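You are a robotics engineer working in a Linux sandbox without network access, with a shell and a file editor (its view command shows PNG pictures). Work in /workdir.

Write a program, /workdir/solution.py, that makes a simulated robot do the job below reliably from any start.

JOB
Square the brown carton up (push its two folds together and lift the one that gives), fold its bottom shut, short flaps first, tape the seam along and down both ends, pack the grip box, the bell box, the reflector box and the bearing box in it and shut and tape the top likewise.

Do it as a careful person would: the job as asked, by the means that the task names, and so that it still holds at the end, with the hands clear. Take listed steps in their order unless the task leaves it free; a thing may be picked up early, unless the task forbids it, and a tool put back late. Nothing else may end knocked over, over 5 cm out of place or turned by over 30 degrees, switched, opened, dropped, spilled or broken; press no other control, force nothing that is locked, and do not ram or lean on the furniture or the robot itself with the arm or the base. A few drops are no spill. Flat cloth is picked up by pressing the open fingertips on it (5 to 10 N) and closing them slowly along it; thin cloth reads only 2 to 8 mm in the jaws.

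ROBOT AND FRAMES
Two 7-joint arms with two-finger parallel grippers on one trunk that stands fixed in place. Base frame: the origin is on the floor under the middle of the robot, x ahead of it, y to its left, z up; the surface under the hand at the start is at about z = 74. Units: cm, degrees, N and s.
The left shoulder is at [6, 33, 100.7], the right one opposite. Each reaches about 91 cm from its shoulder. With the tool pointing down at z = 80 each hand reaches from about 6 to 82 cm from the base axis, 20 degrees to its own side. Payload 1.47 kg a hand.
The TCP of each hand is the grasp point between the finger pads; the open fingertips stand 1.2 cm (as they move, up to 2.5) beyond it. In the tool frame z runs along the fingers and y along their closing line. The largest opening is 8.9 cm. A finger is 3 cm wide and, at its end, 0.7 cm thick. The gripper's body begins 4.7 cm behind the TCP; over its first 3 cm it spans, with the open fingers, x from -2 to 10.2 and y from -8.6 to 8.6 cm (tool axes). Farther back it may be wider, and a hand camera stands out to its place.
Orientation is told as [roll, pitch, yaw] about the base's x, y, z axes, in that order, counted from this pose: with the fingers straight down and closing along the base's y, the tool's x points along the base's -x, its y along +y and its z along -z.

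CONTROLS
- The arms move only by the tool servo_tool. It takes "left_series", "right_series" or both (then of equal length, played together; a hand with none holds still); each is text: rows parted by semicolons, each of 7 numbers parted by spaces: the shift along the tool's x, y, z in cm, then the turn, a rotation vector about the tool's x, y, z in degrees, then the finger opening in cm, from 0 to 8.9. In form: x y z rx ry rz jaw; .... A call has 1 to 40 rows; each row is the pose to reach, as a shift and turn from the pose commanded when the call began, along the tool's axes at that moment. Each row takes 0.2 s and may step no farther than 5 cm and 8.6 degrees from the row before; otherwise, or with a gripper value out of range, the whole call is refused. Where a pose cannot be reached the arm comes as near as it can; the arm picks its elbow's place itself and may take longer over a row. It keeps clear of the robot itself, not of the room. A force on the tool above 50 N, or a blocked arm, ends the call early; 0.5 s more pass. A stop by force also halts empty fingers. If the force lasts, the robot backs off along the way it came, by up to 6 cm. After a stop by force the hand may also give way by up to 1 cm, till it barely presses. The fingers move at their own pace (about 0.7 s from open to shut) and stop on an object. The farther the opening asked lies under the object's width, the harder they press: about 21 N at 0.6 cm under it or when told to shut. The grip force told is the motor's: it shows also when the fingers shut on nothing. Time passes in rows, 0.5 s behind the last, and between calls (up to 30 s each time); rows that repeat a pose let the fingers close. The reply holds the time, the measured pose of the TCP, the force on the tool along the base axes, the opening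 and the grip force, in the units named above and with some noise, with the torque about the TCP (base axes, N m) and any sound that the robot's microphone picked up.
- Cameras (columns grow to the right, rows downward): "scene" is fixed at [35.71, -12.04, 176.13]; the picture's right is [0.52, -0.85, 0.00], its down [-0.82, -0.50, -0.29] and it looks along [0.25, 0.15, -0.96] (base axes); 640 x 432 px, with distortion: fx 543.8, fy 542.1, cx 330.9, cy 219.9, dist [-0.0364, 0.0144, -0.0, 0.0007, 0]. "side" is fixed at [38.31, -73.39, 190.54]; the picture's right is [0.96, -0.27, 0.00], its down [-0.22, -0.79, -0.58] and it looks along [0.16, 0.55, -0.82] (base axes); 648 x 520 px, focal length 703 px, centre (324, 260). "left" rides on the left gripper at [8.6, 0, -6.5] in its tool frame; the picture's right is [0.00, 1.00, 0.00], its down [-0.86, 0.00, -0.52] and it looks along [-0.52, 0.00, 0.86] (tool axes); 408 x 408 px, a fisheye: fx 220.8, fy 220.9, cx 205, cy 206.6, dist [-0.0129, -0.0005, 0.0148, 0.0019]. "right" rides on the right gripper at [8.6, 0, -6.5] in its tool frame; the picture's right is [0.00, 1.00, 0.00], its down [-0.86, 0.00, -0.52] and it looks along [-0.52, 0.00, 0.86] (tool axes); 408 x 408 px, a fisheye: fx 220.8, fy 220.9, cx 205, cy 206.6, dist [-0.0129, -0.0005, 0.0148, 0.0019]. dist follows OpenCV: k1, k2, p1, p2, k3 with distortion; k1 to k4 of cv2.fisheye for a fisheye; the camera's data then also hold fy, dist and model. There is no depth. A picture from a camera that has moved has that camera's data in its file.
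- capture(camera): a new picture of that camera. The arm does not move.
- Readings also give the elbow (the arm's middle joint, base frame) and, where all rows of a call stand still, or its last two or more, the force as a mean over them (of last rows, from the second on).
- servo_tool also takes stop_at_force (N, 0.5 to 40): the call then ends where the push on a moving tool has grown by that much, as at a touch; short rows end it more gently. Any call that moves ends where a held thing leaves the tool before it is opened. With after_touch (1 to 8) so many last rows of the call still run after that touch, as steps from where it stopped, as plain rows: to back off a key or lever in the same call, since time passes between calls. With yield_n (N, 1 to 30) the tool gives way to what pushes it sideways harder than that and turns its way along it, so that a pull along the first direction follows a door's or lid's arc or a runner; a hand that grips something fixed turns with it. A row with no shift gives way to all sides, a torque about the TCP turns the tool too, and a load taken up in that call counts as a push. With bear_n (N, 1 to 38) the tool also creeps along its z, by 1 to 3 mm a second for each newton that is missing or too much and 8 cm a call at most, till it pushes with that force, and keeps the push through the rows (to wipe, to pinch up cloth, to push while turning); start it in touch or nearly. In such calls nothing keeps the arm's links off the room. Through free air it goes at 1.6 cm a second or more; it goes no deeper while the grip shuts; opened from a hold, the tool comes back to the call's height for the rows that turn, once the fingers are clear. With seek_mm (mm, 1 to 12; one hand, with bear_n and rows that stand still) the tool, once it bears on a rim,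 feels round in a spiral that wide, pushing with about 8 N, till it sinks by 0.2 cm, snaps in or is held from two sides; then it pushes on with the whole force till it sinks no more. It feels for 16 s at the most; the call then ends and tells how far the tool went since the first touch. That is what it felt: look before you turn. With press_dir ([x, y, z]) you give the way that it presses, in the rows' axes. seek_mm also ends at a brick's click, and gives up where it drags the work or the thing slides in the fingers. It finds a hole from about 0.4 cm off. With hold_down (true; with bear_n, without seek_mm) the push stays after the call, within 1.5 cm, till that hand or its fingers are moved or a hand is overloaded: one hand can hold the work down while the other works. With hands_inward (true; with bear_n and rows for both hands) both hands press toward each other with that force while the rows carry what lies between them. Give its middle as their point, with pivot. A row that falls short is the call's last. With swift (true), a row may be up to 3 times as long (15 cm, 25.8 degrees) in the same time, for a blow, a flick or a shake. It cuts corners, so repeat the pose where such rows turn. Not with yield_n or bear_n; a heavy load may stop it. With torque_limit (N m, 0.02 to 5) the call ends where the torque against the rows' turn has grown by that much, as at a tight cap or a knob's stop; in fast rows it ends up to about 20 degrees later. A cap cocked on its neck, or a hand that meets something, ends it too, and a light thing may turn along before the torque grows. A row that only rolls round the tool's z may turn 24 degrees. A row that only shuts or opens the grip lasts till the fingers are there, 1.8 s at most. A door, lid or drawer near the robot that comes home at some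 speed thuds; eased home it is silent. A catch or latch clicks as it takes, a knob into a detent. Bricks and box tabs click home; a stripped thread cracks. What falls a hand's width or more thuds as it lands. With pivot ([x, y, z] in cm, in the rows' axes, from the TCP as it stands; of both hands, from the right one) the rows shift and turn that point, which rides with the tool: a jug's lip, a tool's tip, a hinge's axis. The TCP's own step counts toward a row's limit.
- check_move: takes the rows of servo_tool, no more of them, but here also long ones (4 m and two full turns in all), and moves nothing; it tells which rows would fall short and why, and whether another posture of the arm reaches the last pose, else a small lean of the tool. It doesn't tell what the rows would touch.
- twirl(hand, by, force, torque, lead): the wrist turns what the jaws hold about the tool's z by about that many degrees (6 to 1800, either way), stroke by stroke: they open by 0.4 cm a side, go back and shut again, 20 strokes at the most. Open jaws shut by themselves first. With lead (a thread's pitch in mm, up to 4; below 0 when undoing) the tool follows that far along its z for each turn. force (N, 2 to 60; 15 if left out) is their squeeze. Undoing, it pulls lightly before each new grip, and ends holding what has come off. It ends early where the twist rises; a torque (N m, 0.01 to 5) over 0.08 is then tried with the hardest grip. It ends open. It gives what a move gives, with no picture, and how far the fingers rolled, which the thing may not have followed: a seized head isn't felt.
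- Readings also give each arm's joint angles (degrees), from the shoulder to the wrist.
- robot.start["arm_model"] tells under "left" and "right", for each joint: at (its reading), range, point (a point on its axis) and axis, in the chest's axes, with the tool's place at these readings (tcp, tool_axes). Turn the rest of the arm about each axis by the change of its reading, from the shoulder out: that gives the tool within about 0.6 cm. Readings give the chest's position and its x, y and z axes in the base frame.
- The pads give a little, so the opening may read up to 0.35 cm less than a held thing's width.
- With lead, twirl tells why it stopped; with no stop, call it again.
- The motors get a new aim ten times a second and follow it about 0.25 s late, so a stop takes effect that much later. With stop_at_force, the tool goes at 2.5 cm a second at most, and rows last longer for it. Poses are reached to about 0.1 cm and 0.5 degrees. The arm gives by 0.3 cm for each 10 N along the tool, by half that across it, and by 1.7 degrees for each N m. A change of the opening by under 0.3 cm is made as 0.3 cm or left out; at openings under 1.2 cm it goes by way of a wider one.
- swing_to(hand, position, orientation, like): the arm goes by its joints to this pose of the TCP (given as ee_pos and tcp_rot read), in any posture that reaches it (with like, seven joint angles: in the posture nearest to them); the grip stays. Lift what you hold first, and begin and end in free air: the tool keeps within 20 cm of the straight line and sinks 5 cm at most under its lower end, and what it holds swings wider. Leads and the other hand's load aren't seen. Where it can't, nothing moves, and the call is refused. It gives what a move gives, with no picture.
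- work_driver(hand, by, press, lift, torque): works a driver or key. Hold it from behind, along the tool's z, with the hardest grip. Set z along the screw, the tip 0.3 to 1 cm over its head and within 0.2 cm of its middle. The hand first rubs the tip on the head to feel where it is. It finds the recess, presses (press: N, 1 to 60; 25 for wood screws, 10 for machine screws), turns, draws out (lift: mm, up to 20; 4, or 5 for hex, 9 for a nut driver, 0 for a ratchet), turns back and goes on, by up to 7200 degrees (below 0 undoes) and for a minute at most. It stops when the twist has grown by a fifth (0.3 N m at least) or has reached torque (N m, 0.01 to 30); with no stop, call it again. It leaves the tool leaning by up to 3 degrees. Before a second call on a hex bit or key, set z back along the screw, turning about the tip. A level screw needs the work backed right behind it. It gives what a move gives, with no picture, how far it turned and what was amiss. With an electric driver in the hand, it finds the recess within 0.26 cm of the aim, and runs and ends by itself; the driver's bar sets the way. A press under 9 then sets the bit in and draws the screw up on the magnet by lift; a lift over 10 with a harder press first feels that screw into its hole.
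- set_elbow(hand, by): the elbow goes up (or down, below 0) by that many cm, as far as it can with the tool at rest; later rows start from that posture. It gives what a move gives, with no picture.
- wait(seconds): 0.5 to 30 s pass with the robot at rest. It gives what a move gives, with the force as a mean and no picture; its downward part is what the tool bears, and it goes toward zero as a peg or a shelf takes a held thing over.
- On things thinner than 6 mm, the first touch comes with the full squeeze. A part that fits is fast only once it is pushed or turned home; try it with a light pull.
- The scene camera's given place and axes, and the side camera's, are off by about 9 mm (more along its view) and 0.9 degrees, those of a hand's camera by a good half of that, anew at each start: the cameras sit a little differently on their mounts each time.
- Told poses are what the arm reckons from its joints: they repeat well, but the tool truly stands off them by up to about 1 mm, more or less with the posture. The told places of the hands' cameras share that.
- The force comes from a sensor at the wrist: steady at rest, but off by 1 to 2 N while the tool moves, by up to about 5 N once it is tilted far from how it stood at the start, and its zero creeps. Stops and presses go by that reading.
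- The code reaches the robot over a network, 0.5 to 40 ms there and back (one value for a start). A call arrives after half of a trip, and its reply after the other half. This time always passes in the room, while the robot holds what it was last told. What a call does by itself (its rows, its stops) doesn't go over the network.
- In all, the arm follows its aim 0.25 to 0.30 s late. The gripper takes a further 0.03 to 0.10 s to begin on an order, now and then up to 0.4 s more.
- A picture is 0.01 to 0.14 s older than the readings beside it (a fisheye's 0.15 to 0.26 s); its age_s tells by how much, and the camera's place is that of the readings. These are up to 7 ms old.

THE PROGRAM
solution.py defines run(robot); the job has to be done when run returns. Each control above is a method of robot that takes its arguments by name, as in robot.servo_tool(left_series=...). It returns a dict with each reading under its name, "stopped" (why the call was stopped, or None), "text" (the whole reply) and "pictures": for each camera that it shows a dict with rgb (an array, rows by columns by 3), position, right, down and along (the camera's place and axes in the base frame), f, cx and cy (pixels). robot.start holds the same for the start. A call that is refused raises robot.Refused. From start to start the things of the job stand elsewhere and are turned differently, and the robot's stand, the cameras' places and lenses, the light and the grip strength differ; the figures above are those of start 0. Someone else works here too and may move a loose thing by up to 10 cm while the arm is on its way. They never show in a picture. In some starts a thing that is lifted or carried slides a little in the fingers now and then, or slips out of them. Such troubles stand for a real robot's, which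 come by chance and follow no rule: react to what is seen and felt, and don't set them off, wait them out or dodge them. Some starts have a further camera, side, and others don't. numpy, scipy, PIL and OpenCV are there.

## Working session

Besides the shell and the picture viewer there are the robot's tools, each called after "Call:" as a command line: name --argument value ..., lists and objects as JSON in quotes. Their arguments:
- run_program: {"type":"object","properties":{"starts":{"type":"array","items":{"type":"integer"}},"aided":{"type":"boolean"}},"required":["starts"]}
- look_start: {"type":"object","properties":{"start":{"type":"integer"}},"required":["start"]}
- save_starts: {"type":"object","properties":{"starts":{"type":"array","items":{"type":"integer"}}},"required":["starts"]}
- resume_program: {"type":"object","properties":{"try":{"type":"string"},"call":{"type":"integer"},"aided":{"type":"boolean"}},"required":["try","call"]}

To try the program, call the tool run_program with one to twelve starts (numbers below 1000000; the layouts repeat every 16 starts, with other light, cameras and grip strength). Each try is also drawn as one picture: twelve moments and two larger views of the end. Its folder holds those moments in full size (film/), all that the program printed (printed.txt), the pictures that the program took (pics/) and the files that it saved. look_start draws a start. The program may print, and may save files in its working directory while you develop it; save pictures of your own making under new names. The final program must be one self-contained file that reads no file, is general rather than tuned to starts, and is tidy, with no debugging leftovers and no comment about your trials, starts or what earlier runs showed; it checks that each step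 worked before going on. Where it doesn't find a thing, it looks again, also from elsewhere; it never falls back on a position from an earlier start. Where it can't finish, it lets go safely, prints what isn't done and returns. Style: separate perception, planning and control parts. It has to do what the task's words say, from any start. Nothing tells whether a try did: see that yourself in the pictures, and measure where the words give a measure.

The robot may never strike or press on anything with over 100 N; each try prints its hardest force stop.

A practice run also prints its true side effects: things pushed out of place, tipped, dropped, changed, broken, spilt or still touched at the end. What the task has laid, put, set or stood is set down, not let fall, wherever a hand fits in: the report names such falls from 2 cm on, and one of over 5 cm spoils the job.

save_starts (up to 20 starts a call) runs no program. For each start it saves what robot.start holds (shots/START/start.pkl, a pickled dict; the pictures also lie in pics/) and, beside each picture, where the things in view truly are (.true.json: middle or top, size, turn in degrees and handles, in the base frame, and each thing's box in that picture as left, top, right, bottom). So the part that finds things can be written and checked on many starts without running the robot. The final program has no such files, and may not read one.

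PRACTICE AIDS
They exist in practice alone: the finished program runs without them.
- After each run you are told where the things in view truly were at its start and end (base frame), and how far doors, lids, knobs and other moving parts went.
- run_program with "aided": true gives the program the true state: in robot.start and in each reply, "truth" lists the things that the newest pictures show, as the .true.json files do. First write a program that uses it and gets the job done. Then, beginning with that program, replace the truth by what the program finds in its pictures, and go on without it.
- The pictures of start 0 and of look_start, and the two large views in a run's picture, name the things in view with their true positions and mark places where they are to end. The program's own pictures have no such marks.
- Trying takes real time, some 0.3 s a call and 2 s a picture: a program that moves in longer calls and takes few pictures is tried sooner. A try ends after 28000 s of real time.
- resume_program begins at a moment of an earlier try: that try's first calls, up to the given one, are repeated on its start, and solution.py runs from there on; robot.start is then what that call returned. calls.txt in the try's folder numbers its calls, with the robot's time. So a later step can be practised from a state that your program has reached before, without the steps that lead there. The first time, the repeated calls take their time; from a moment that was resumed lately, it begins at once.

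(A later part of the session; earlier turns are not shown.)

```bash
cd /workdir; ls; ls dev dev/src; wc -l dev/src/*; cat dev/off1.py; cat dev/off2.py; cat /tmp/off2.sh
```

```text
__pycache__
dev
pics
runs
shots
solution.py
start0
dev:
camlib.py
e1.py
e10.py
e11.py
e12.py
e13.py
e14.py
e15.py
e16.py
e17.py
e2.py
e3.py
e4.py
e5.py
e6.py
e7.py
e8.py
e9.py
ed.py
ex.py
kin.py
lib0.py
mk.sh
mk2.sh
mk3.py
mont.py
off1.py
off2.py
pv.py
shots.py
src
src_ctx4
src_ctx5
src_ctx6
src_ctx7
st.py
tp.py

dev/src:
a_geo.py
b_model.py
c_see.py
d_kin.py
e_plan.py
f_rig.py
g_eyes.py
h_gun.py
i_job.py
s1.py
s2.py
z_dev.py
   117 dev/src/a_geo.py
   174 dev/src/b_model.py
   386 dev/src/c_see.py
   110 dev/src/d_kin.py
   640 dev/src/e_plan.py
   151 dev/src/f_rig.py
   100 dev/src/g_eyes.py
    96 dev/src/h_gun.py
   391 dev/src/i_job.py
    25 dev/src/s1.py
    15 dev/src/s2.py
   104 dev/src/z_dev.py
  2309 total
import io,sys,glob,pickle,time
exec(open('/workdir/solution.py').read())
def plan_all(planner,bench,carton,spots):
    t=time.time()
    goal=planner.opening_spot(carton.spot); print(' t',round(time.time()-t,1))
    def tr(name,f):
        t=time.time()
        try:
            with contextlib.redirect_stdout(io.StringIO()) as o: r=f()
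            c=o.getvalue().split()[-1] if o.getvalue() else ''
            P=[r] if isinstance(r,dict) else [r[0],plan_at(r[2],r[1])]; bad=[]
            for p in P:
              for k,st in p.items():
                for h,ps in st.items():
                    sp=min(planner.models[h].spare(q.p,q.R[:,2]) for q in ps)
                    if sp<0.8: bad.append(f'{k}/{h[0]} spare {sp:.1f}')
                    for L in bench.layers:
                        if L==name or (name in ('tape','gun') and L=='tape gun') or ('box' in name and L=='tray'): continue
                        cl=bench.clearance(swept(ps),np.zeros((1,3)),[x for x in bench.layers if x!=L])[0]
                        if cl<0.7: bad.append(f'{k}/{h[0]} {L} {cl:.1f}')
            if (c and float(c)>2.5) or bad: print(' ',name,c,'; '.join(bad))
            return r
        except Failed as e: print(name,'FAILED',e)
    if goal!=carton.spot: tr('slide',lambda:planner.choose(slide_plans(carton.spot,goal),HERE))
    tr('open',lambda:planner.choose([opening_plan()],goal))
    tr('over',lambda:planner.choose([overbend_plan(FOLD-OPENING_SHIFT,30)],goal))
    tube=Spot(*goal.point(X*(FOLD-OPENING_SHIFT-10))[:2],goal.yaw)
    tr('stand',lambda:planner.choose(stand_up_plans(),tube))
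    tr('short',lambda:planner.choose(short_flap_plans(wall_middle(False)),tube))
    t=time.time(); w=planner.work_spot(tube,spots); print(' t',round(time.time()-t,1))
    tr('drag',lambda:planner.choose([pinch_plan(wall_middle(False),planner.way(tube,w))],HERE))
    tr('long',lambda:planner.choose(long_flap_plans(wall_middle(False),0),w))
    tr('reshort',lambda:planner.choose(short_flap_plans(wall_middle(False)),w))
    for shut in (False,True):
        top=top_of(wall_middle(shut))
        p=tr('tape',lambda:planner.choose(tape_plans(top),w,held=HELD_GUN,ignore=['tape gun']))
        if p: tr('gun',lambda:planner.taking(spots['tape gun'],FLAT_CARTON.at(w),p))
        h=tr('hold2',lambda:planner.choose(second_hold_plans(top),w))
        if h: tr('hold1',lambda:planner.choose(first_hold_plans(top),w,then=[h]))
    tr('flip1',lambda:planner.choose(flip_plans(STANDING),w)); tr('flip2',lambda:planner.choose(flip_plans(ON_END),w))
    tr('flare',lambda:planner.choose(flare_plans(wall_middle(True)),w))
    c=Carton(*w,90,-55,-55,0,90,STANDING)
    packed=[]
    for b in BOXES:
        r=tr(b.name,lambda:(*planner.packing(b,spots[b.name],packed,c),w)); bench.forget(b.name)
        if r:
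            q=r[1]['set']['left'][0]; pads=q.p+(finger_length(b.size[1])-.9)*q.R[:,2]; print('     ',b.name,'at',pads[:2],'z',q.R[:,2],'room %.1f'%room_inside([r[1][k]['left'][0]._replace(jaw=b.size[1]+.9) for k in ('set','rise','in')]))
            if SLOTS[b.name].home: pp=push_plans(*box_blocks(pads[0],pads[1],90,*b.size,floor=0),SLOTS[b.name].home); print('      push room',[round(room_inside(p['down']['left']+p['push']['left']),2) for p in pp]); tr('push',lambda:planner.choose(pp,w,ignore=bench.layers))
            packed+=box_blocks(SLOTS[b.name].home or pads[0],pads[1],90,*b.size,floor=CARTON_FLOOR)
    tr('short2',lambda:planner.choose(short_flap_plans(wall_middle(True)),w))
    tr('long2',lambda:planner.choose(long_flap_plans(wall_middle(True),-55),w))
if __name__=='__main__':
  for f in sorted(glob.glob(f'/workdir/runs/03[01]_start{sys.argv[1]}/survey.pkl')):
    out,st=pickle.load(open(f,'rb'))
    M={h:np.zeros(6) for h in HANDS}; P=[Picture(o[2],M[o[1]]) for o in out[1:]]
    t=time.time()
    fit=fit_carton(P[:2],FLAT_CARTON.at(Spot(60,-15,90)),35,90); print(f,fit,time.time()-t)
    c=FLAT_CARTON.at(fit.spot.facing(90))
    fit=fit_outline(P,c.shape,CARTON_TINT,c[:3],[3,3,10],list(M.values())); c=c.at(fit.spot); print(fit)
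    bench=Bench(P[:2],c.spot); spots={}
    fit=fit_gun(P[1:2],Spot(55,-45,0),30,180); print('gun',fit); bench.note_gun(fit.spot); spots['tape gun']=fit.spot
    for b in BOXES:
        fit=fit_box(P[:1]+P[2:5],b,Spot(62,15,0),TRAY_FLOOR,30); print(b.name,fit); bench.note_box(b,fit.spot); spots[b.name]=fit.spot
    bench.note_tray(np.median([spots[b.name] for b in BOXES],0))
    print('edge',bench.edge,time.time()-t)
    B=bench; im = np.clip(B.rgb * 120, 0, 255).astype(np.uint8)[..., ::-1].copy()
    for k, (h, d) in B.layers.items():
        cs = cv2.findContours((d <= 0).astype(np.uint8), cv2.RETR_EXTERNAL, cv2.CHAIN_APPROX_NONE)[0]
        cv2.drawContours(im, cs, -1, {'board': (255, 0, 0), 'other things': (255, 0, 255), 'tray': (0, 255, 255)}.get(k, (0, 255, 0)), 1)
    im[int((B.edge - B.CORNER[0]) / B.CELL)] = (0, 0, 255); cv2.imwrite(f'/tmp/w/b{sys.argv[1]}.png', im[::-1, ::-1])
    plan_all(Planner({h:ArmModel(h,st) for h in HANDS},bench),bench,c,spots)
import sys,io
exec(open('/workdir/dev/st.py').read())
src=open('/workdir/dev/off1.py').read(); exec(src[src.index('def plan_all'):src.index("if __name__")])
J=load(sys.argv[1],1); print('edge',J.bench.edge); plan_all(J.planner,J.bench,J.carton,J.spots)
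mkdir -p /tmp/w; cd /tmp/w; echo "$@" | tr ' ' '\n' | OMP_NUM_THREADS=1 xargs -P2 -I{} sh -c 'python /workdir/dev/off2.py {} > o{}.txt 2>&1'
for s in "$@"; do echo == $s; grep -vE "Fit|^ t |push room| at " o$s.txt | cut -c1-230; done
```

```bash
cd /workdir; cat dev/mk3.py; cat dev/ed.py; cat dev/st.py
```

```text
#!/usr/bin/env python
"""mk3.py [final] [stop=N] [from=RUNDIR:N]"""
import sys,re,glob,pickle,zlib,base64,py_compile
S='/workdir/dev/src/'
s=''.join(open(S+f+'.py').read() for f in ('a_geo','b_model','c_see','d_kin','e_plan','f_rig','g_eyes','h_gun','i_job'))
A=dict(a.split('=') if '=' in a else (a,1) for a in sys.argv[1:])
if 'final' in A:
    s=''.join(l for l in s.splitlines(True) if not l.rstrip().endswith('#DEV'))
else:
    s+=open(S+'z_dev.py').read()
    if 'stop' in A: s=s.replace('STOP = 99','STOP = '+A['stop'])
    if 'from' in A:
        r,n=A['from'].split(':'); d=glob.glob(f'/workdir/runs/{r}*')[0]; b=open(f'{d}/state_{int(n):02d}.txt').read()
        s=s.replace('RESUME = None',f'RESUME = {b!r}'); print('try',d.split('/')[-1],'call',pickle.loads(zlib.decompress(base64.b64decode(b)))['calls'])
out=A.get('out','/workdir/solution.py')
open(out,'w').write(s); py_compile.compile(out,doraise=True); print('ok',len(s.splitlines()),'lines')
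import os; os.chdir('/workdir/dev/src')
def _f(f): return f if f.endswith('.py') else f+'.py'
def sub(f,a,b,all=False):
    f=_f(f); s=open(f).read(); assert a in s,(f,a); open(f,'w').write(s.replace(a,b) if all else s.replace(a,b,1))
def cut(f,a,b,new):
    f=_f(f); s=open(f).read(); i=s.index(a); j=s.index(b,i) if b else len(s); open(f,'w').write(s[:i]+new+s[j:])
"""load(run, n) -> (job-like namespace) from a saved state; needs a non-resume solution.py"""
import glob,pickle,zlib,base64,types
exec(open('/workdir/solution.py').read())
def load(run,n):
    d=glob.glob(f'/workdir/runs/{run}*')[0]; b=pickle.loads(zlib.decompress(base64.b64decode(open(f'{d}/state_{n:02d}.txt').read())))
    tup = lambda c: c and Carton(*c[:8], {0: STANDING, 1: LYING, 2: ON_END}[c[8]])
    B=Bench.__new__(Bench); B.ground = np.dstack([np.moveaxis(np.indices(B.SIZE), 0, -1) * B.CELL + B.CORNER, np.full(B.SIZE, TABLE)])
    B.edge, B.coloured, B.layers = b['edge'], b['coloured'], {}
    for k, (h, m) in b['layers'].items(): B._lay(k, h, m, 1)
    M={h:ArmModel(h,b['start']) for h in HANDS}
    return types.SimpleNamespace(b=b,carton=tup(b['carton']),bench=B,models=M,planner=Planner(M,B),spots={k:Spot(*v) for k,v in b['spots'].items()})
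def shots(run):
    d=glob.glob(f'/workdir/runs/{run}*')[0]; S=[];f=open(d+'/shots.pkl','rb')
    while True:
        try:s=pickle.load(f)
        except EOFError:break
        s[2]['rgb']=cv2.imdecode(s[2]['rgb'],1)[...,::-1]; S.append(s)
    return S
def audit(J,plan,name='',ignore=(),held=None):
    out=[]
    for k,st in plan.items():
        for h,ps in st.items():
            sp=min(J.models[h].spare(q.p,q.R[:,2]) for q in ps)
            if sp<2: out.append(f'{k}/{h[0]} spare {sp:.1f}')
            for L in J.bench.layers:
                if L in ignore: continue
                cl=J.bench.clearance(swept(ps,held),np.zeros((1,3)),[x for x in J.bench.layers if x!=L])[0]
                if cl<1.5: out.append(f'{k}/{h[0]} {L} {cl:.1f}')
    print(name,'; '.join(out))
```

```bash
cd /workdir/dev/src; cat a_geo.py b_model.py
```

```text
"""Squares up a flat carton, tapes its bottom, packs four boxes in it and tapes its top.

Parts: geometry, perception, planning, control, and the job that strings them together.
Lengths are in cm, angles in degrees and forces in N; all places are in the base frame.
"""
import contextlib
import math
import re
from collections import namedtuple

import cv2
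import numpy as np
from scipy.optimize import least_squares
from scipy.spatial.transform import Rotation

# ======================================================================================
# Geometry
# ======================================================================================

X, Y, Z = np.eye(3)
HANDS = ('left', 'right')
SIDE = {'left': 1, 'right': -1}
TOOL_DOWN = np.diag([-1.0, 1.0, -1.0])

Pose = namedtuple('Pose', 'p R jaw')


class Failed(Exception):
    """A step did not work."""


def vec(*values):
    return np.array(values, float)


def unit(v):
    return np.asarray(v, float) / np.linalg.norm(v)


def level(v):
    return np.asarray(v, float) * [1, 1, 0]


def cos(angle):
    return math.cos(math.radians(angle))


def sin(angle):
    return math.sin(math.radians(angle))


def heading(angle):
    return vec(cos(angle), sin(angle), 0)


def bearing(v):
    return math.degrees(math.atan2(v[1], v[0]))


def wrap(angle, period=360):
    return (angle + period / 2) % period - period / 2


def rot(axis, angle):
    return Rotation.from_rotvec(unit(axis) * math.radians(angle)).as_matrix()


def turn_between(start, end):
    """The rotation vector from one orientation to another, in the axes of the first."""
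    return Rotation.from_matrix(start.T @ end).as_rotvec(degrees=True)


def turned(R, turn):
    return R @ Rotation.from_rotvec(turn, degrees=True).as_matrix()


def axes_from(z, x):
    """Right-handed axes with this z, and x as near to the given one as it can be."""
    z = unit(z)
    x = unit(x - z * (x @ z))
    return np.column_stack([x, np.cross(z, x), z])


def shifted(pose, shift):
    return pose._replace(p=pose.p + shift)


def steps(start, end, size):
    """Even steps from start (left out) to end, none larger than size."""
    return np.linspace(start, end, max(1, math.ceil(abs(end - start) / size)) + 1)[1:]


def span(a, b, stride, twist):
    """How many steps of this length and this turn lie between two poses."""
    return max(np.linalg.norm(b.p - a.p) / stride, np.linalg.norm(turn_between(a.R, b.R)) / twist)


def thinned(poses, stride, twist):
    """The first pose, the last, and between them those that are about a step apart."""
    kept = [poses[0]]
    for pose, following in zip(poses[1:], poses[2:]):
        if span(kept[-1], following, stride, twist) > 1:
            kept.append(pose)
    return kept + [poses[-1]]


def between(start, poses, stride, twist):
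    """Poses along straight lines through the given ones; a dict of lists, in step for all hands."""
    rows = {hand: [] for hand in poses}
    for goals in zip(*poses.values()):
        ends = {hand: (rows[hand][-1] if rows[hand] else start[hand], goal) for hand, goal in zip(poses, goals)}
        count = max(1, *(math.ceil(span(a, b, stride, twist)) for a, b in ends.values()))
        for hand, (a, b) in ends.items():
            turn = turn_between(a.R, b.R)
            rows[hand] += [Pose(a.p + k * (b.p - a.p), turned(a.R, k * turn), b.jaw)
                           for k in np.arange(1, count + 1) / count]
    return rows


# ======================================================================================
# Geometry: the things, as sets of blocks
# ======================================================================================

TABLE = 74.0
CARD = 0.35
LONG, SHORT = 20.0, 14.0
LONG_HINGE, SHORT_HINGE = 4.85, 4.45
FLAP = 7.0
FOLD = (LONG + SHORT) / 2

Block = namedtuple('Block', 'centre axes half')
Tint = namedtuple('Tint', 'hue spread saturation')


class Spot(namedtuple('Spot', 'x y yaw')):
    """Where a thing lies on the table; its own frame has its origin on the floor under it."""

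    @property
    def centre(self):
        return vec(self.x, self.y, 0)

    def point(self, local):
        return self.centre + local @ rot(Z, self.yaw).T

    def pose(self, local):
        return Pose(self.point(local.p), rot(Z, self.yaw) @ local.R, local.jaw)

    def facing(self, yaw, period=180):
        """The same spot of a symmetric thing, with the yaw that is nearest to the given one."""
        return self._replace(yaw=yaw + wrap(self.yaw - yaw, period))

    def toward(self, other, share):
        return Spot(*(np.add(self, share * np.subtract(other, self))))

    def apart(self, other):
        """How far points 10 cm from the middle of a thing move from this spot to the other."""
        return np.linalg.norm(self.centre - other.centre) + 10 * abs(math.radians(self.yaw - other.yaw))


def block(centre, x, y, half):
    return Block(centre, np.column_stack([x, y, np.cross(x, y)]), vec(*half))


def carton_blocks(corner, upper=(0, 0, 0, 0), lower=(0, 0, 0, 0)):
    """The carton as a tube along z with its long walls along x, one corner opened to the given angle.

    upper and lower are the angles of the flaps at its two ends, going round from the short wall at +x.
    """
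    slant = vec(-cos(corner), sin(corner), 0) * SHORT
    corners = [k * LONG / 2 * X + m * slant / 2 for k, m in ((1, -1), (1, 1), (-1, 1), (-1, -1))]
    blocks = []
    for i, start in enumerate(corners):
        wall = corners[(i + 1) % 4] - start
        along, length = unit(wall), np.linalg.norm(wall)
        out = np.cross(along, Z)
        middle = start + wall / 2 + out * CARD / 2
        hinge = LONG_HINGE if i % 2 else SHORT_HINGE
        blocks.append(block(middle, along, Z, (length / 2, hinge, CARD / 2)))
        for up, angle in ((Z, upper[i]), (-Z, lower[i])):
            way = up * cos(angle) - out * sin(angle)
            blocks.append(block(middle + up * hinge + way * FLAP / 2, along, way,
                                (length / 2 - 0.25, FLAP / 2, CARD / 2)))
    return blocks


def placed(blocks, R, shift):
    return [Block(R @ b.centre + shift, R @ b.axes, b.half) for b in blocks]


def rest_height(blocks, R):
    """How high the blocks' origin is when they rest on the table, turned by R."""
    return TABLE - min(R[2] @ b.centre - np.abs(R[2] @ b.axes) @ b.half for b in blocks)


def rectangle(length, width, count=9):
    """Points on the table round a rectangle about the origin."""
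    ks = np.linspace(-0.5, 0.5, count)
    return np.array([(length * i, width * j, TABLE) for i in ks for j in ks if 0.5 in (abs(i), abs(j))])


class Carton(namedtuple('Carton', 'x y yaw corner right_flap left_flap short_flaps lower_flaps attitude')):
    """The carton as it rests on the table: its spot, the angles of its corner and flaps, and which way up it is.

    The two long flaps and the short flaps named are those at its upper end.
    """

    @property
    def spot(self):
        return Spot(*self[:3])

    @property
    def middle(self):
        return wall_middle(self.lower_flaps > 0)

    @property
    def is_flared(self):
        return self.lower_flaps > 0 and self.short_flaps == 0 and max(self.left_flap, self.right_flap) < -45

    def at(self, spot):
        return self._replace(**spot._asdict())

    def facing(self, yaw):
        """The same carton, with its frame turned end for end if that brings it nearer to this yaw."""
        turned_round = self._replace(right_flap=self.left_flap, left_flap=self.right_flap)
        return (self if abs(wrap(self.yaw - yaw)) < 90 else turned_round).at(self.spot.facing(yaw))

    def with_flaps(self, short, long):
        return self._replace(short_flaps=short, right_flap=long, left_flap=long)

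    def blocks(self):
        upper = self.short_flaps, self.right_flap, self.short_flaps, self.left_flap
        blocks, R = carton_blocks(self.corner, upper, (self.lower_flaps,) * 4), rot(Z, self.yaw) @ self.attitude
        return placed(blocks, R, vec(self.x, self.y, rest_height(blocks, R)))

    def shape(self, *values):
        """Its blocks with other values in its first fields."""
        return Carton(*values, *self[len(values):]).blocks()


LYING, STANDING, ON_END = rot(X, 90), np.eye(3), rot(-Y, 90)
FLAT_CARTON = Carton(0, 0, 90, 2, 0, 0, 0, 0, LYING)


def wall_middle(closed_below):
    """The height of the walls' middle for a carton that stands on its shut bottom or on its open flaps."""
    return TABLE + LONG_HINGE + (CARD / 2 + 0.1 if closed_below else FLAP + 0.05)


def top_of(middle):
    """The height of the shut flaps over walls with this middle."""
    return middle + LONG_HINGE + 0.25


def box_blocks(x, y, yaw, *size, floor):
    return [Block(vec(x, y, floor + size[2] / 2), rot(Z, yaw), vec(*size) / 2)]


def gap_beside(thing, points):
    """How near the points come to an upright block, seen from above."""
    return (np.abs((points - thing.centre) @ thing.axes) - thing.half)[:, :2].max(1).min()


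def gun_blocks(x, y, yaw):
    """The red parts of the tape gun as it lies on its side: the handle, about x, y, and the hub of the roll."""
    handle = [block(vec(0.6, 0, 2.9), X, Y, (6.5, 1.1, 1.2))]
    hub = [block(HUB - 0.2 * Z, heading(a), heading(a + 90), (HUB_RADIUS, HUB_RADIUS / 5, 0.2))
           for a in np.arange(8) * 22.5]
    return placed(handle + hub, rot(Z, yaw), vec(x, y, TABLE))


HUB, HUB_RADIUS, ROLL_RADIUS = vec(13.0, 2.6, 5.2), 3.7, 5.35
ROLLER, ROLLER_RADIUS = vec(23.1, -3.3, 2.9), 1.2
HANDLE_WIDTH, GUN_HEIGHT = 2.2, 5.8
GUN_DISCS = [(x, 0, 1.4) for x in range(-5, 8, 2)] + [(*HUB[:2], ROLL_RADIUS), (7.5, 3, 1.8), (20, -1.2, 2),
                                                      (*ROLLER[:2], 1.5)]

CARTON_TINT = Tint(31, 5, (0.27, 0.6))
GUN_TINT, GLARING_GUN_TINT = Tint(3, 11, (0.35, 1.0)), Tint(3, 11, (0.12, 1.0))


class Box(namedtuple('Box', 'name size tint')):
    def attitudes(self):
        """Its length, width and height as it stands, and then as it lies on its other faces."""
        return list(dict.fromkeys((*np.delete(self.size, up), self.size[up]) for up in (2, 1, 0)))


BOXES = (Box('grip box', vec(10.4, 4.8, 3.0), Tint(123, 28, (0.17, 1.0))),
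         Box('bell box', vec(5.4, 5.4, 4.0), Tint(214, 14, (0.25, 1.0))),
         Box('reflector box', vec(6.6, 4.4, 2.6), Tint(25, 7, (0.5, 1.0))),
         Box('bearing box', vec(4.6, 4.6, 3.0), Tint(48, 8, (0.42, 1.0))))
TRAY, TRAY_FLOOR, CARTON_FLOOR = vec(28, 21), TABLE + 0.4, TABLE + 2 * CARD
```

```bash
cd /workdir/dev/src; cat d_kin.py; sed -n 1,250p e_plan.py
```

```text
# ======================================================================================
# Planning: arm postures
# ======================================================================================

ARM_LENGTH, WRIST_BACK, WRIST_ASIDE = 63.8, 24.7, 7.6
CAMERA_IN_TOOL = vec(8.6, 0, -6.5)
PARKED_WRIST = {'left': vec(36, 36, 130), 'right': vec(36, -42, 130)}


class ArmModel:
    """Kinematics of one arm, used to pick a posture that lasts through a whole path."""

    REST = np.radians([0, 25, 0, 105, 0, 70, 0])

    def __init__(self, hand, start):
        model, chest, frame = start['arm_model'][hand], vec(*start['chest position']), np.transpose(start['chest axes'])
        self.hand = hand
        self.zero = np.radians(model['at'])
        self.low, self.high = np.radians(model['range']).T
        self.points = np.array(model['point']) @ frame.T + chest
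        self.shoulder = self.points[0]
        self.axes = np.array([unit(frame @ a) for a in model['axis']])
        self.tcp = frame @ model['tcp'] + chest
        u, _, v = np.linalg.svd(frame @ np.array(model['tool_axes']).T)
        self.tool = u @ v
        self.skew = np.array([np.cross(np.eye(3), a) for a in self.axes])

    def spare(self, places, pointing):
        """How much reach is left, outward or inward, with the TCP at these places and the tool pointing so."""
        wrist = places - WRIST_BACK * pointing - self.shoulder
        length, along = np.linalg.norm(wrist, axis=-1), (wrist * pointing).sum(-1)
        stretch = np.hypot(np.sqrt(np.abs(length ** 2 - along ** 2)) - WRIST_ASIDE, along)
        return np.minimum(ARM_LENGTH - stretch, length - 24)

    def within_reach(self, pose, margin=1.0):
        """The pose, drawn toward the shoulder as far as it has to be."""
        for _ in range(6):
            lack = margin - self.spare(pose.p, pose.R[:, 2])
            if lack > 0:
                pose = shifted(pose, lack * unit(level(self.shoulder + 25 * X - pose.p + WRIST_BACK * pose.R[:, 2])))
        return pose

    def forward(self, q):
        """Tool place, tool axes, joint points and joint axes for each row of joint angles."""
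        turn = np.tile(np.eye(3), (len(q), 1, 1))
        shift = np.zeros((len(q), 3))
        points, axes = [], []
        for i in range(7):
            points.append(turn @ self.points[i] + shift)
            axes.append(turn @ self.axes[i])
            d = (q[:, i] - self.zero[i])[:, None, None]
            turn = turn @ (np.eye(3) + np.sin(d) * self.skew[i] + (1 - np.cos(d)) * (self.skew[i] @ self.skew[i]))
            shift = points[-1] - turn @ self.points[i]
        return turn @ self.tcp + shift, turn @ self.tool, np.stack(points, 1), np.stack(axes, 1)

    def solve(self, q, pose, rounds, rest=None):
        """Moves each row of joint angles toward the pose by the least turns, as the robot does.

        With rest, the shoulders settle toward these angles. Gives the rows, what they miss by and the elbows.
        """
        for step in range(rounds + 1):
            tcp, tool, points, axes = self.forward(q)
            turn = Rotation.from_matrix(pose.R @ tool.transpose(0, 2, 1)).as_rotvec()
            miss = np.hstack([(pose.p - tcp) / 30, turn])
            if step == rounds:
                return q, 30 * np.linalg.norm(miss, axis=1), points[:, 3]
            jac = np.concatenate([np.cross(axes, tcp[:, None] - points) / 30, axes], 2).transpose(0, 2, 1)
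            inverse = jac.transpose(0, 2, 1) @ np.linalg.inv(jac @ jac.transpose(0, 2, 1) + 1e-3 * np.eye(6))
            wish = np.zeros_like(q) if rest is None or step > rounds - 5 else (rest - q) * [0.1, 0.1, 0.3, 0, 0, 0, 0]
            dq = wish + (inverse @ (miss - (jac @ wish[..., None])[..., 0])[..., None])[..., 0]
            dq *= np.minimum(1, 0.35 / (np.abs(dq).max(1, keepdims=True) + 1e-9))
            q = np.clip(q + dq, self.low, self.high)

    def posture(self, path, now=None):
        """The joint angles at the parking place from which the path is followed best, and the strain of that.

        The strain grows as poses are missed, as joints whirl or come near their limits, and as the elbow
        sinks or comes near the trunk.
        """
        start, path = parked(self.hand, path[0]), [self.within_reach(pose, 0) for pose in thinned(path, 5, 12)]
        seeds = np.array([self.REST + np.radians([-swivel, 0, swivel, 0, a, b, c]) for swivel in (-40, 0, 40)
                          for a in (-110, -40, 40, 110) for b in (0, -110) for c in (-100, 100)])
        first, worst, _ = self.solve(seeds, start, 40, seeds)
        q, room, whirl, stray = first, np.pi, 0, 0
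        for pose in between({self.hand: start}, {self.hand: path}, 6, 12)[self.hand]:
            before, (q, miss, elbow) = q, self.solve(q, pose, 4)
            worst = np.maximum(worst, miss)
            room = np.minimum(room, np.delete(np.minimum(q - self.low, self.high - q), 3, 1).min(1))
            whirl = np.maximum(whirl, np.abs(q - before)[:, 4:].max(1) - 0.5)
            aside = (self.shoulder - elbow) * [0, SIDE[self.hand], 1] - [0, 14, -8]
            stray = np.maximum(stray, aside.max(1))
        strain = 50 * np.maximum(worst - 0.1, 0) + 20 * np.maximum(0.45 - room, 0) + 4 * whirl + stray / 3
        cost = strain + np.abs(first - self.REST) @ [0.4, 0.4, 0.4, 0, 0.3, 0.1, 0.05]
        if now is not None:
            cost += np.abs(first - np.radians(now)) @ [0, 0, 0, 0, 0.2, 0.1, 0.1]
        i = cost.argmin(); self.debug = (np.degrees(first[i]).round().astype(int).tolist(), np.degrees(q[i]).round().astype(int).tolist(), *[round(float(v), 2) for v in (worst[i], np.degrees(room[i]), whirl[i], stray[i], strain[i])])  #DEV
        return np.degrees(first[cost.argmin()]), strain[cost.argmin()]


def parked(hand, pose):
    """The pose with the same orientation in free air above the hand's own side."""
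    return pose._replace(p=PARKED_WRIST[hand] + WRIST_BACK * pose.R[:, 2])


def view_pose(eye, target, up, jaw=8.8):
    """The pose that puts the hand's camera at eye, with the target clear of the fingers in its picture."""
    R = axes_from(target - eye, up) @ rot(Y, 13)
    return Pose(eye - R @ CAMERA_IN_TOOL, R, jaw)


# ======================================================================================
# Planning: the hands' paths for each step
# ======================================================================================
# A plan maps the names of its stages to the poses of each hand in that stage. It is drawn up in the frame
# of the thing that is worked on. A carton's x runs along its long walls, to the end that the left hand takes.

def finger_length(jaw):
    """How far the fingertips stand beyond the TCP."""
    return math.sqrt(5.5 ** 2 - (jaw / 2 - 0.85) ** 2) - 2.95


def hand_points(jaw):
    """Points on the outside of a hand, in its tool frame."""
    tip, half = finger_length(jaw), jaw / 2
    link = [np.interp(jaw, (0, 5, 8.9), values) for values in ((5.1, 7.2, 8.4), (-3.7, -5.1, -6.8))]
    side = [(x, half + y, tip + z) for x in (-1.5, 1.5) for y, z in ((0.7, 0), (1.3, -1.2), (1.3, -4.3))]
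    side += [(-0.8, *link), (0.8, *link), (-2, 4.7, -4.7), (3.3, 4.7, -4.7), (-3.2, 4.5, -12), (3.7, 4.5, -12),
             (-5.6, 1.6, -8), (-5.6, 1.6, -10), (-5.6, 1.6, -12), (9.3, 1.3, -6.5), (11, 1.3, -8.3), (-3, 3, -18),
             (3, 3, -18), (-4, 4, -25), (4, 4, -25)]
    return np.vstack([side, np.multiply(side, [1, -1, 1])])


def touching(point, normal, R, jaw=0.0):
    """The pose in which the fingertips, centred over point, just touch the plane with that normal."""
    stand_off = 1.5 * abs(R[:, 0] @ normal) + (jaw / 2 + 0.65) * abs(R[:, 1] @ normal)
    return Pose(point + stand_off * normal - finger_length(jaw) * R[:, 2], R, jaw)


def leaning(toward, lean, camera):
    """Tool axes with the fingers down, the wrist leaning toward one side and the camera on another."""
    return axes_from(-Z * cos(lean) - toward * sin(lean), camera)


def tipped(pose, toward, angle):
    """The pose with its wrist tipped toward a side, about the pads."""
    R = rot(np.cross(Z, toward), angle) @ pose.R
    return Pose(pose.p + 1.5 * (pose.R[:, 2] - R[:, 2]), R, pose.jaw)


def both(pose_of, values):
    """A stage with pose_of(hand, *value) for each hand and value."""
    return {hand: [pose_of(hand, *value) for value in values] for hand in HANDS}


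def one(hand, **stages):
    """A plan for one hand."""
    return {name: {hand: poses} for name, poses in stages.items()}


def plan_at(spot, plan):
    return {name: {hand: [spot.pose(pose) for pose in poses] for hand, poses in stage.items()}
            for name, stage in plan.items()}


def paths_of(*plans):
    paths = {}
    for plan in plans:
        for stage in plan.values():
            for hand, poses in stage.items():
                paths.setdefault(hand, []).extend(poses)
    return paths


def offset(stage, shifts):
    return {hand: [shifted(pose, shifts[hand]) for pose in poses] for hand, poses in stage.items()}


def slide_plans(start, goal):
    """Two fingertips press on the flat carton and slide it from one spot to another (in the base frame)."""
    def plan(lean):
        def pose(hand, share, up):
            toward = heading(180 - 25 * SIDE[hand])
            point = start.toward(goal, share).point(vec(10 * SIDE[hand], 0, TABLE + 2 * CARD + up))
            return touching(point, Z, leaning(toward, lean, -toward))

        return {'over': both(pose, [(0, 11)]), 'near': both(pose, [(0, 1.5)]), 'press': both(pose, [(0, 0)]),
                'slide': both(pose, [(k, 0) for k in np.linspace(0, 1, 13)]), 'away': both(pose, [(1, 9)])}

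    return [plan(lean) for lean in (10, 22, 34)]


def stop_pose(fold, corner, push=0.0):
    """The left fingers as a stop at the carton's low fold; they lean away as the wall rises."""
    lean = np.interp(corner, (30, 95), (9, 45))
    R = leaning(X, lean, -Y)
    edge = vec(fold + CARD * sin(min(corner, 90)) - push, 0, TABLE + np.interp(corner, (10, 30), (0, 0.12)) + 1.3 * sin(lean))
    return Pose(edge + 0.65 * (X * cos(lean) - Z * sin(lean)) - finger_length(0) * R[:, 2], R, 0.0)


def high_fold(fold, corner):
    return vec(fold - LONG - SHORT * cos(corner) - CARD * sin(corner), 0, TABLE + CARD + SHORT * sin(corner))


def lift_pose(fold, corner, push=0.0):
    """The right fingers against the fold that rises."""
    R = leaning(-X, 4, -Y)
    edge = high_fold(fold, corner) + X * (push + 1.3 * min(cos(corner), 0)) - Z * np.interp(corner, (2, 40), (0.65, 1.3))
    return Pose(edge - 0.65 * X - finger_length(0) * R[:, 2], R, 0.0)


def cradle_pose(fold, corner, down=0.0, inward=0.0):
    """The right fingers astride the fold that rises, so that they can take it on past square."""
    jaw, lean = 5.0, np.interp(corner, (100, 150), (25, 8))
    R = leaning(-X, lean, -Y)
    over = jaw / cos(lean) if corner < 90 - lean else jaw * (cos(lean) + sin(lean) * cos(corner) / sin(corner))
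    tip = high_fold(fold, corner) + X * (max(over, 3.0) + inward) + Z * (CARD - down)
    return Pose(tip - jaw / 2 * (X * cos(lean) + Z * sin(lean)) - finger_length(jaw) * R[:, 2], R, jaw)


OPENING_SHIFT = 11.0


def opening_plan(squeeze=1.8):
    """Pushes the flat carton's folds together and lifts the right one, while both move to the right."""
    def pose(hand, corner, push, up=0.0):
        fold = FOLD - OPENING_SHIFT * (1 - cos(min(corner, 90)))
        return shifted((stop_pose if hand == 'left' else lift_pose)(fold, corner, push), up * Z)

    def arc(corners):
        return both(pose, [(c, np.interp(c, (8, 15, 25, 70), (squeeze, 0.6, 0.2, 0))) for c in corners])

    back = [lift_pose(FOLD - OPENING_SHIFT, corner) for corner in steps(100, 30, 7)]
    return {'over': both(pose, [(2, -0.9, 11)]), 'near': both(pose, [(2, -0.9, 2)]), 'down': both(pose, [(2, -0.9)]),
            'push': both(pose, [(2, 1.0)]), 'give': arc([*steps(2, 20, 0.75), *steps(20, 44, 4)]),
            'undo': both(pose, [(corner, 0.6) for corner in steps(44, 2, 4)]), 'raise': arc(steps(44, 100, 4)),
            'ease': {'right': back},
            'away': {'left': [shifted(pose('left', 100, -2), 10 * Z)], 'right': [shifted(back[-1], 9 * Z - 2 * X)]}}


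def overbend_plan(fold, corner):
    """Bends the half open carton well past square, so that it springs back to square."""
    def pose(hand, angle):
        down = np.interp(angle, (50, 95, 110, 135), (0, 0.5, 0.5, 0.3))
        return stop_pose(fold, angle) if hand == 'left' else cradle_pose(fold, angle, down)

    def beside(gap, up):
        return {'left': [shifted(stop_pose(fold, corner, -gap), up * Z)],
                'right': [cradle_pose(fold, corner, -up, -gap)]}

    last = cradle_pose(fold, 88, -0.2)
    return {'over': beside(1.5, 10), 'near': beside(1.5, 3), 'down': beside(1, 0),
            'raise': both(pose, [(c,) for c in [corner, *steps(corner, 95, 4)]]),
            'leave': {'left': [shifted(pose('left', 95), shift) for shift in (vec(3, 0, 2), vec(9, 0, 16))]},
            'bend': {'right': [pose('right', c) for c in steps(95, 136, 4)]},
            'ease': {'right': [cradle_pose(fold, c, -0.2) for c in steps(132, 88, 4)]},
            'away': {'right': [shifted(last, 8 * Z - 4 * X)]}}


def tumble_plans(blocks, attitude, out, half, grasp, firsts, cameras):
    """For each hand, its plans to squeeze the carton and turn it a quarter round about the line between the hands.

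    out is the left wall's normal and grasp a point of the carton on that line. A hand stands tilt degrees
    off the line, at first toward the direction that lies first degrees round from straight up.
    """
    def plan(hand, tilt, first, camera):
        def pose(share, gap, up):
            normal, lean, turn = out * SIDE[hand], rot(out, first + share * 90) @ Z, rot(out, share * 90) @ attitude
            R = axes_from(-normal * cos(tilt) - lean * sin(tilt), camera * lean)
            tips = (rest_height(blocks, turn) + up) * Z + turn @ grasp + normal * (half + gap)
            return Pose(tips - finger_length(5) * R[:, 2] - 1.5 * camera * R[:, 0], R, 5.0)

        return one(hand, over=[pose(0, 3, 10)], near=[pose(0, 2, 0)], squeeze=[pose(0, -0.6, 0)],
                   turn=[pose(share, -0.6, 1.0) for share in np.linspace(0, 1, 19)],
                   lower=[pose(1, -0.6, 0)], loose=[pose(1, 2, 0)], away=[pose(1, 4, 10)])

    return [[plan(hand, tilt, first, camera) for tilt in (35, 45) for first in firsts for camera in cameras[hand]]
            for hand in HANDS]


def stand_up_plans():
    cameras = dict.fromkeys(HANDS, [-1])
    return tumble_plans(carton_blocks(90), LYING, X, LONG / 2 + CARD, 0 * Z, (-45, -57, -66), cameras)


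def flip_plans(attitude):
    """A quarter turn for the carton with one end shut; on its way, its open end points to the robot."""
    grasp, cameras = -2.2 * Z * (attitude is ON_END), {'left': [-1, 1], 'right': [-1]}
    return tumble_plans(carton_blocks(90, (90,) * 4), attitude, -Y, SHORT / 2 + CARD, grasp, (-50, -62, -72), cameras)


def flap_pose(hinge, out, R, angle, radius=4.8, gap=0.0, inside=False):
    """Closed fingertips on a flap that has turned inward by angle about its hinge."""
    normal = (out * cos(angle) + Z * sin(angle)) * (-1 if inside else 1)
    return touching(hinge + (Z * cos(angle) - out * sin(angle)) * radius + normal * (CARD / 2 + gap), normal, R)


def folding_plan(pose, start, end, back):
    """Both hands take their flaps from start to end and let them come back; pose(hand, angle, radius, gap)."""
    ease = both(pose, [(angle,) for angle in steps(end, back, 8)])
    return {'over': both(pose, [(start, 11, 2.5)]), 'near': both(pose, [(start, 4.8, 1.8)]),
            'fold': both(pose, [(angle,) for angle in steps(start - 15, end, 5)]), 'ease': ease,
            'away': {hand: [shifted(poses[-1], 8 * Z)] for hand, poses in ease.items()}}


def short_flap_plans(middle):
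    """Bends the short flaps far in, so that they rest level. The first plan is for a carton that stands
    crosswise; in the others the right hand reaches over it to the far flap."""
    def plan(leans, twists, aside):
        def pose(hand, angle, *more):
            out = X * SIDE[hand]
            R = leaning(out, np.interp(angle, (0, 90, 150), leans[hand]), rot(Z, twists[hand]) @ out)
            R = rot(X, aside * SIDE[hand]) @ R
            return flap_pose(out * (LONG + CARD) / 2 + Z * (middle + SHORT_HINGE), out, R, angle, *more)
        return folding_plan(pose, 0, 151, 70)

    return [plan(dict.fromkeys(HANDS, (20, 25, 20)), dict.fromkeys(HANDS, 0), 0),
            *[plan({'left': (25, 32, 22), 'right': leans}, {'left': 30, 'right': 0}, 8)
              for leans in ((-12, 0, 0), (-22, -5, -5), (-32, -10, -10))]]


def long_hinge(hand, middle):
    out = -Y * SIDE[hand]
    return out * (SHORT + CARD) / 2 + Z * (middle + LONG_HINGE), out


def long_flap_plans(middle, start):
    def plan(toward):
        def pose(hand, *more):
            hinge, out = long_hinge(hand, middle)
            return flap_pose(hinge, out, axes_from(-Z - 0.9 * out - toward[hand] * X, -X), *more)
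        return folding_plan(pose, start, 95, 35)

    return [plan({'left': left, 'right': right}) for left, right in ((0, 0), (0.45, 0), (0.3, 0.3))]


def flare_plans(middle):
    """Bends the long flaps outward, which gives a hand room inside the carton."""
    def plan(toward):
        def pose(hand, angle, radius=5.5, gap=0.0):
            hinge, out = long_hinge(hand, middle)
            return flap_pose(hinge, out, axes_from(-Z - 0.5 * out - toward[hand] * X, -X), angle, radius, gap, True)
        ease = both(pose, [(angle,) for angle in steps(-105, -35, 8)])
        return {'over': both(pose, [(0, 11, 1.6)]), 'near': both(pose, [(0, 5.5, 2.3)]),
                'fold': both(pose, [(angle,) for angle in steps(20, -105, 5)]), 'ease': ease,
                'away': {hand: [shifted(poses[-1], 8 * Z)] for hand, poses in ease.items()}}

    return [plan({'left': left, 'right': right}) for left, right in ((0, 0), (0.4, 0), (0.3, 0.3))]


def pinch_pose(middle, up=0.0, jaw=0.0):
    """The right hand's grip on the upright long flap on its side."""
    return Pose(vec(0, (SHORT + CARD) / 2, middle + LONG_HINGE + FLAP - 1.4 + up), axes_from(-Z, -X), jaw)


def pinch_plan(middle, way):
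    """Takes the standing carton by a flap along these spots (in the base frame)."""
    return one('right', over=[way[0].pose(pinch_pose(middle, 7, 4.5))], down=[way[0].pose(pinch_pose(middle, 0, 4.5))],
               slide=[spot.pose(pinch_pose(middle)) for spot in way],
```

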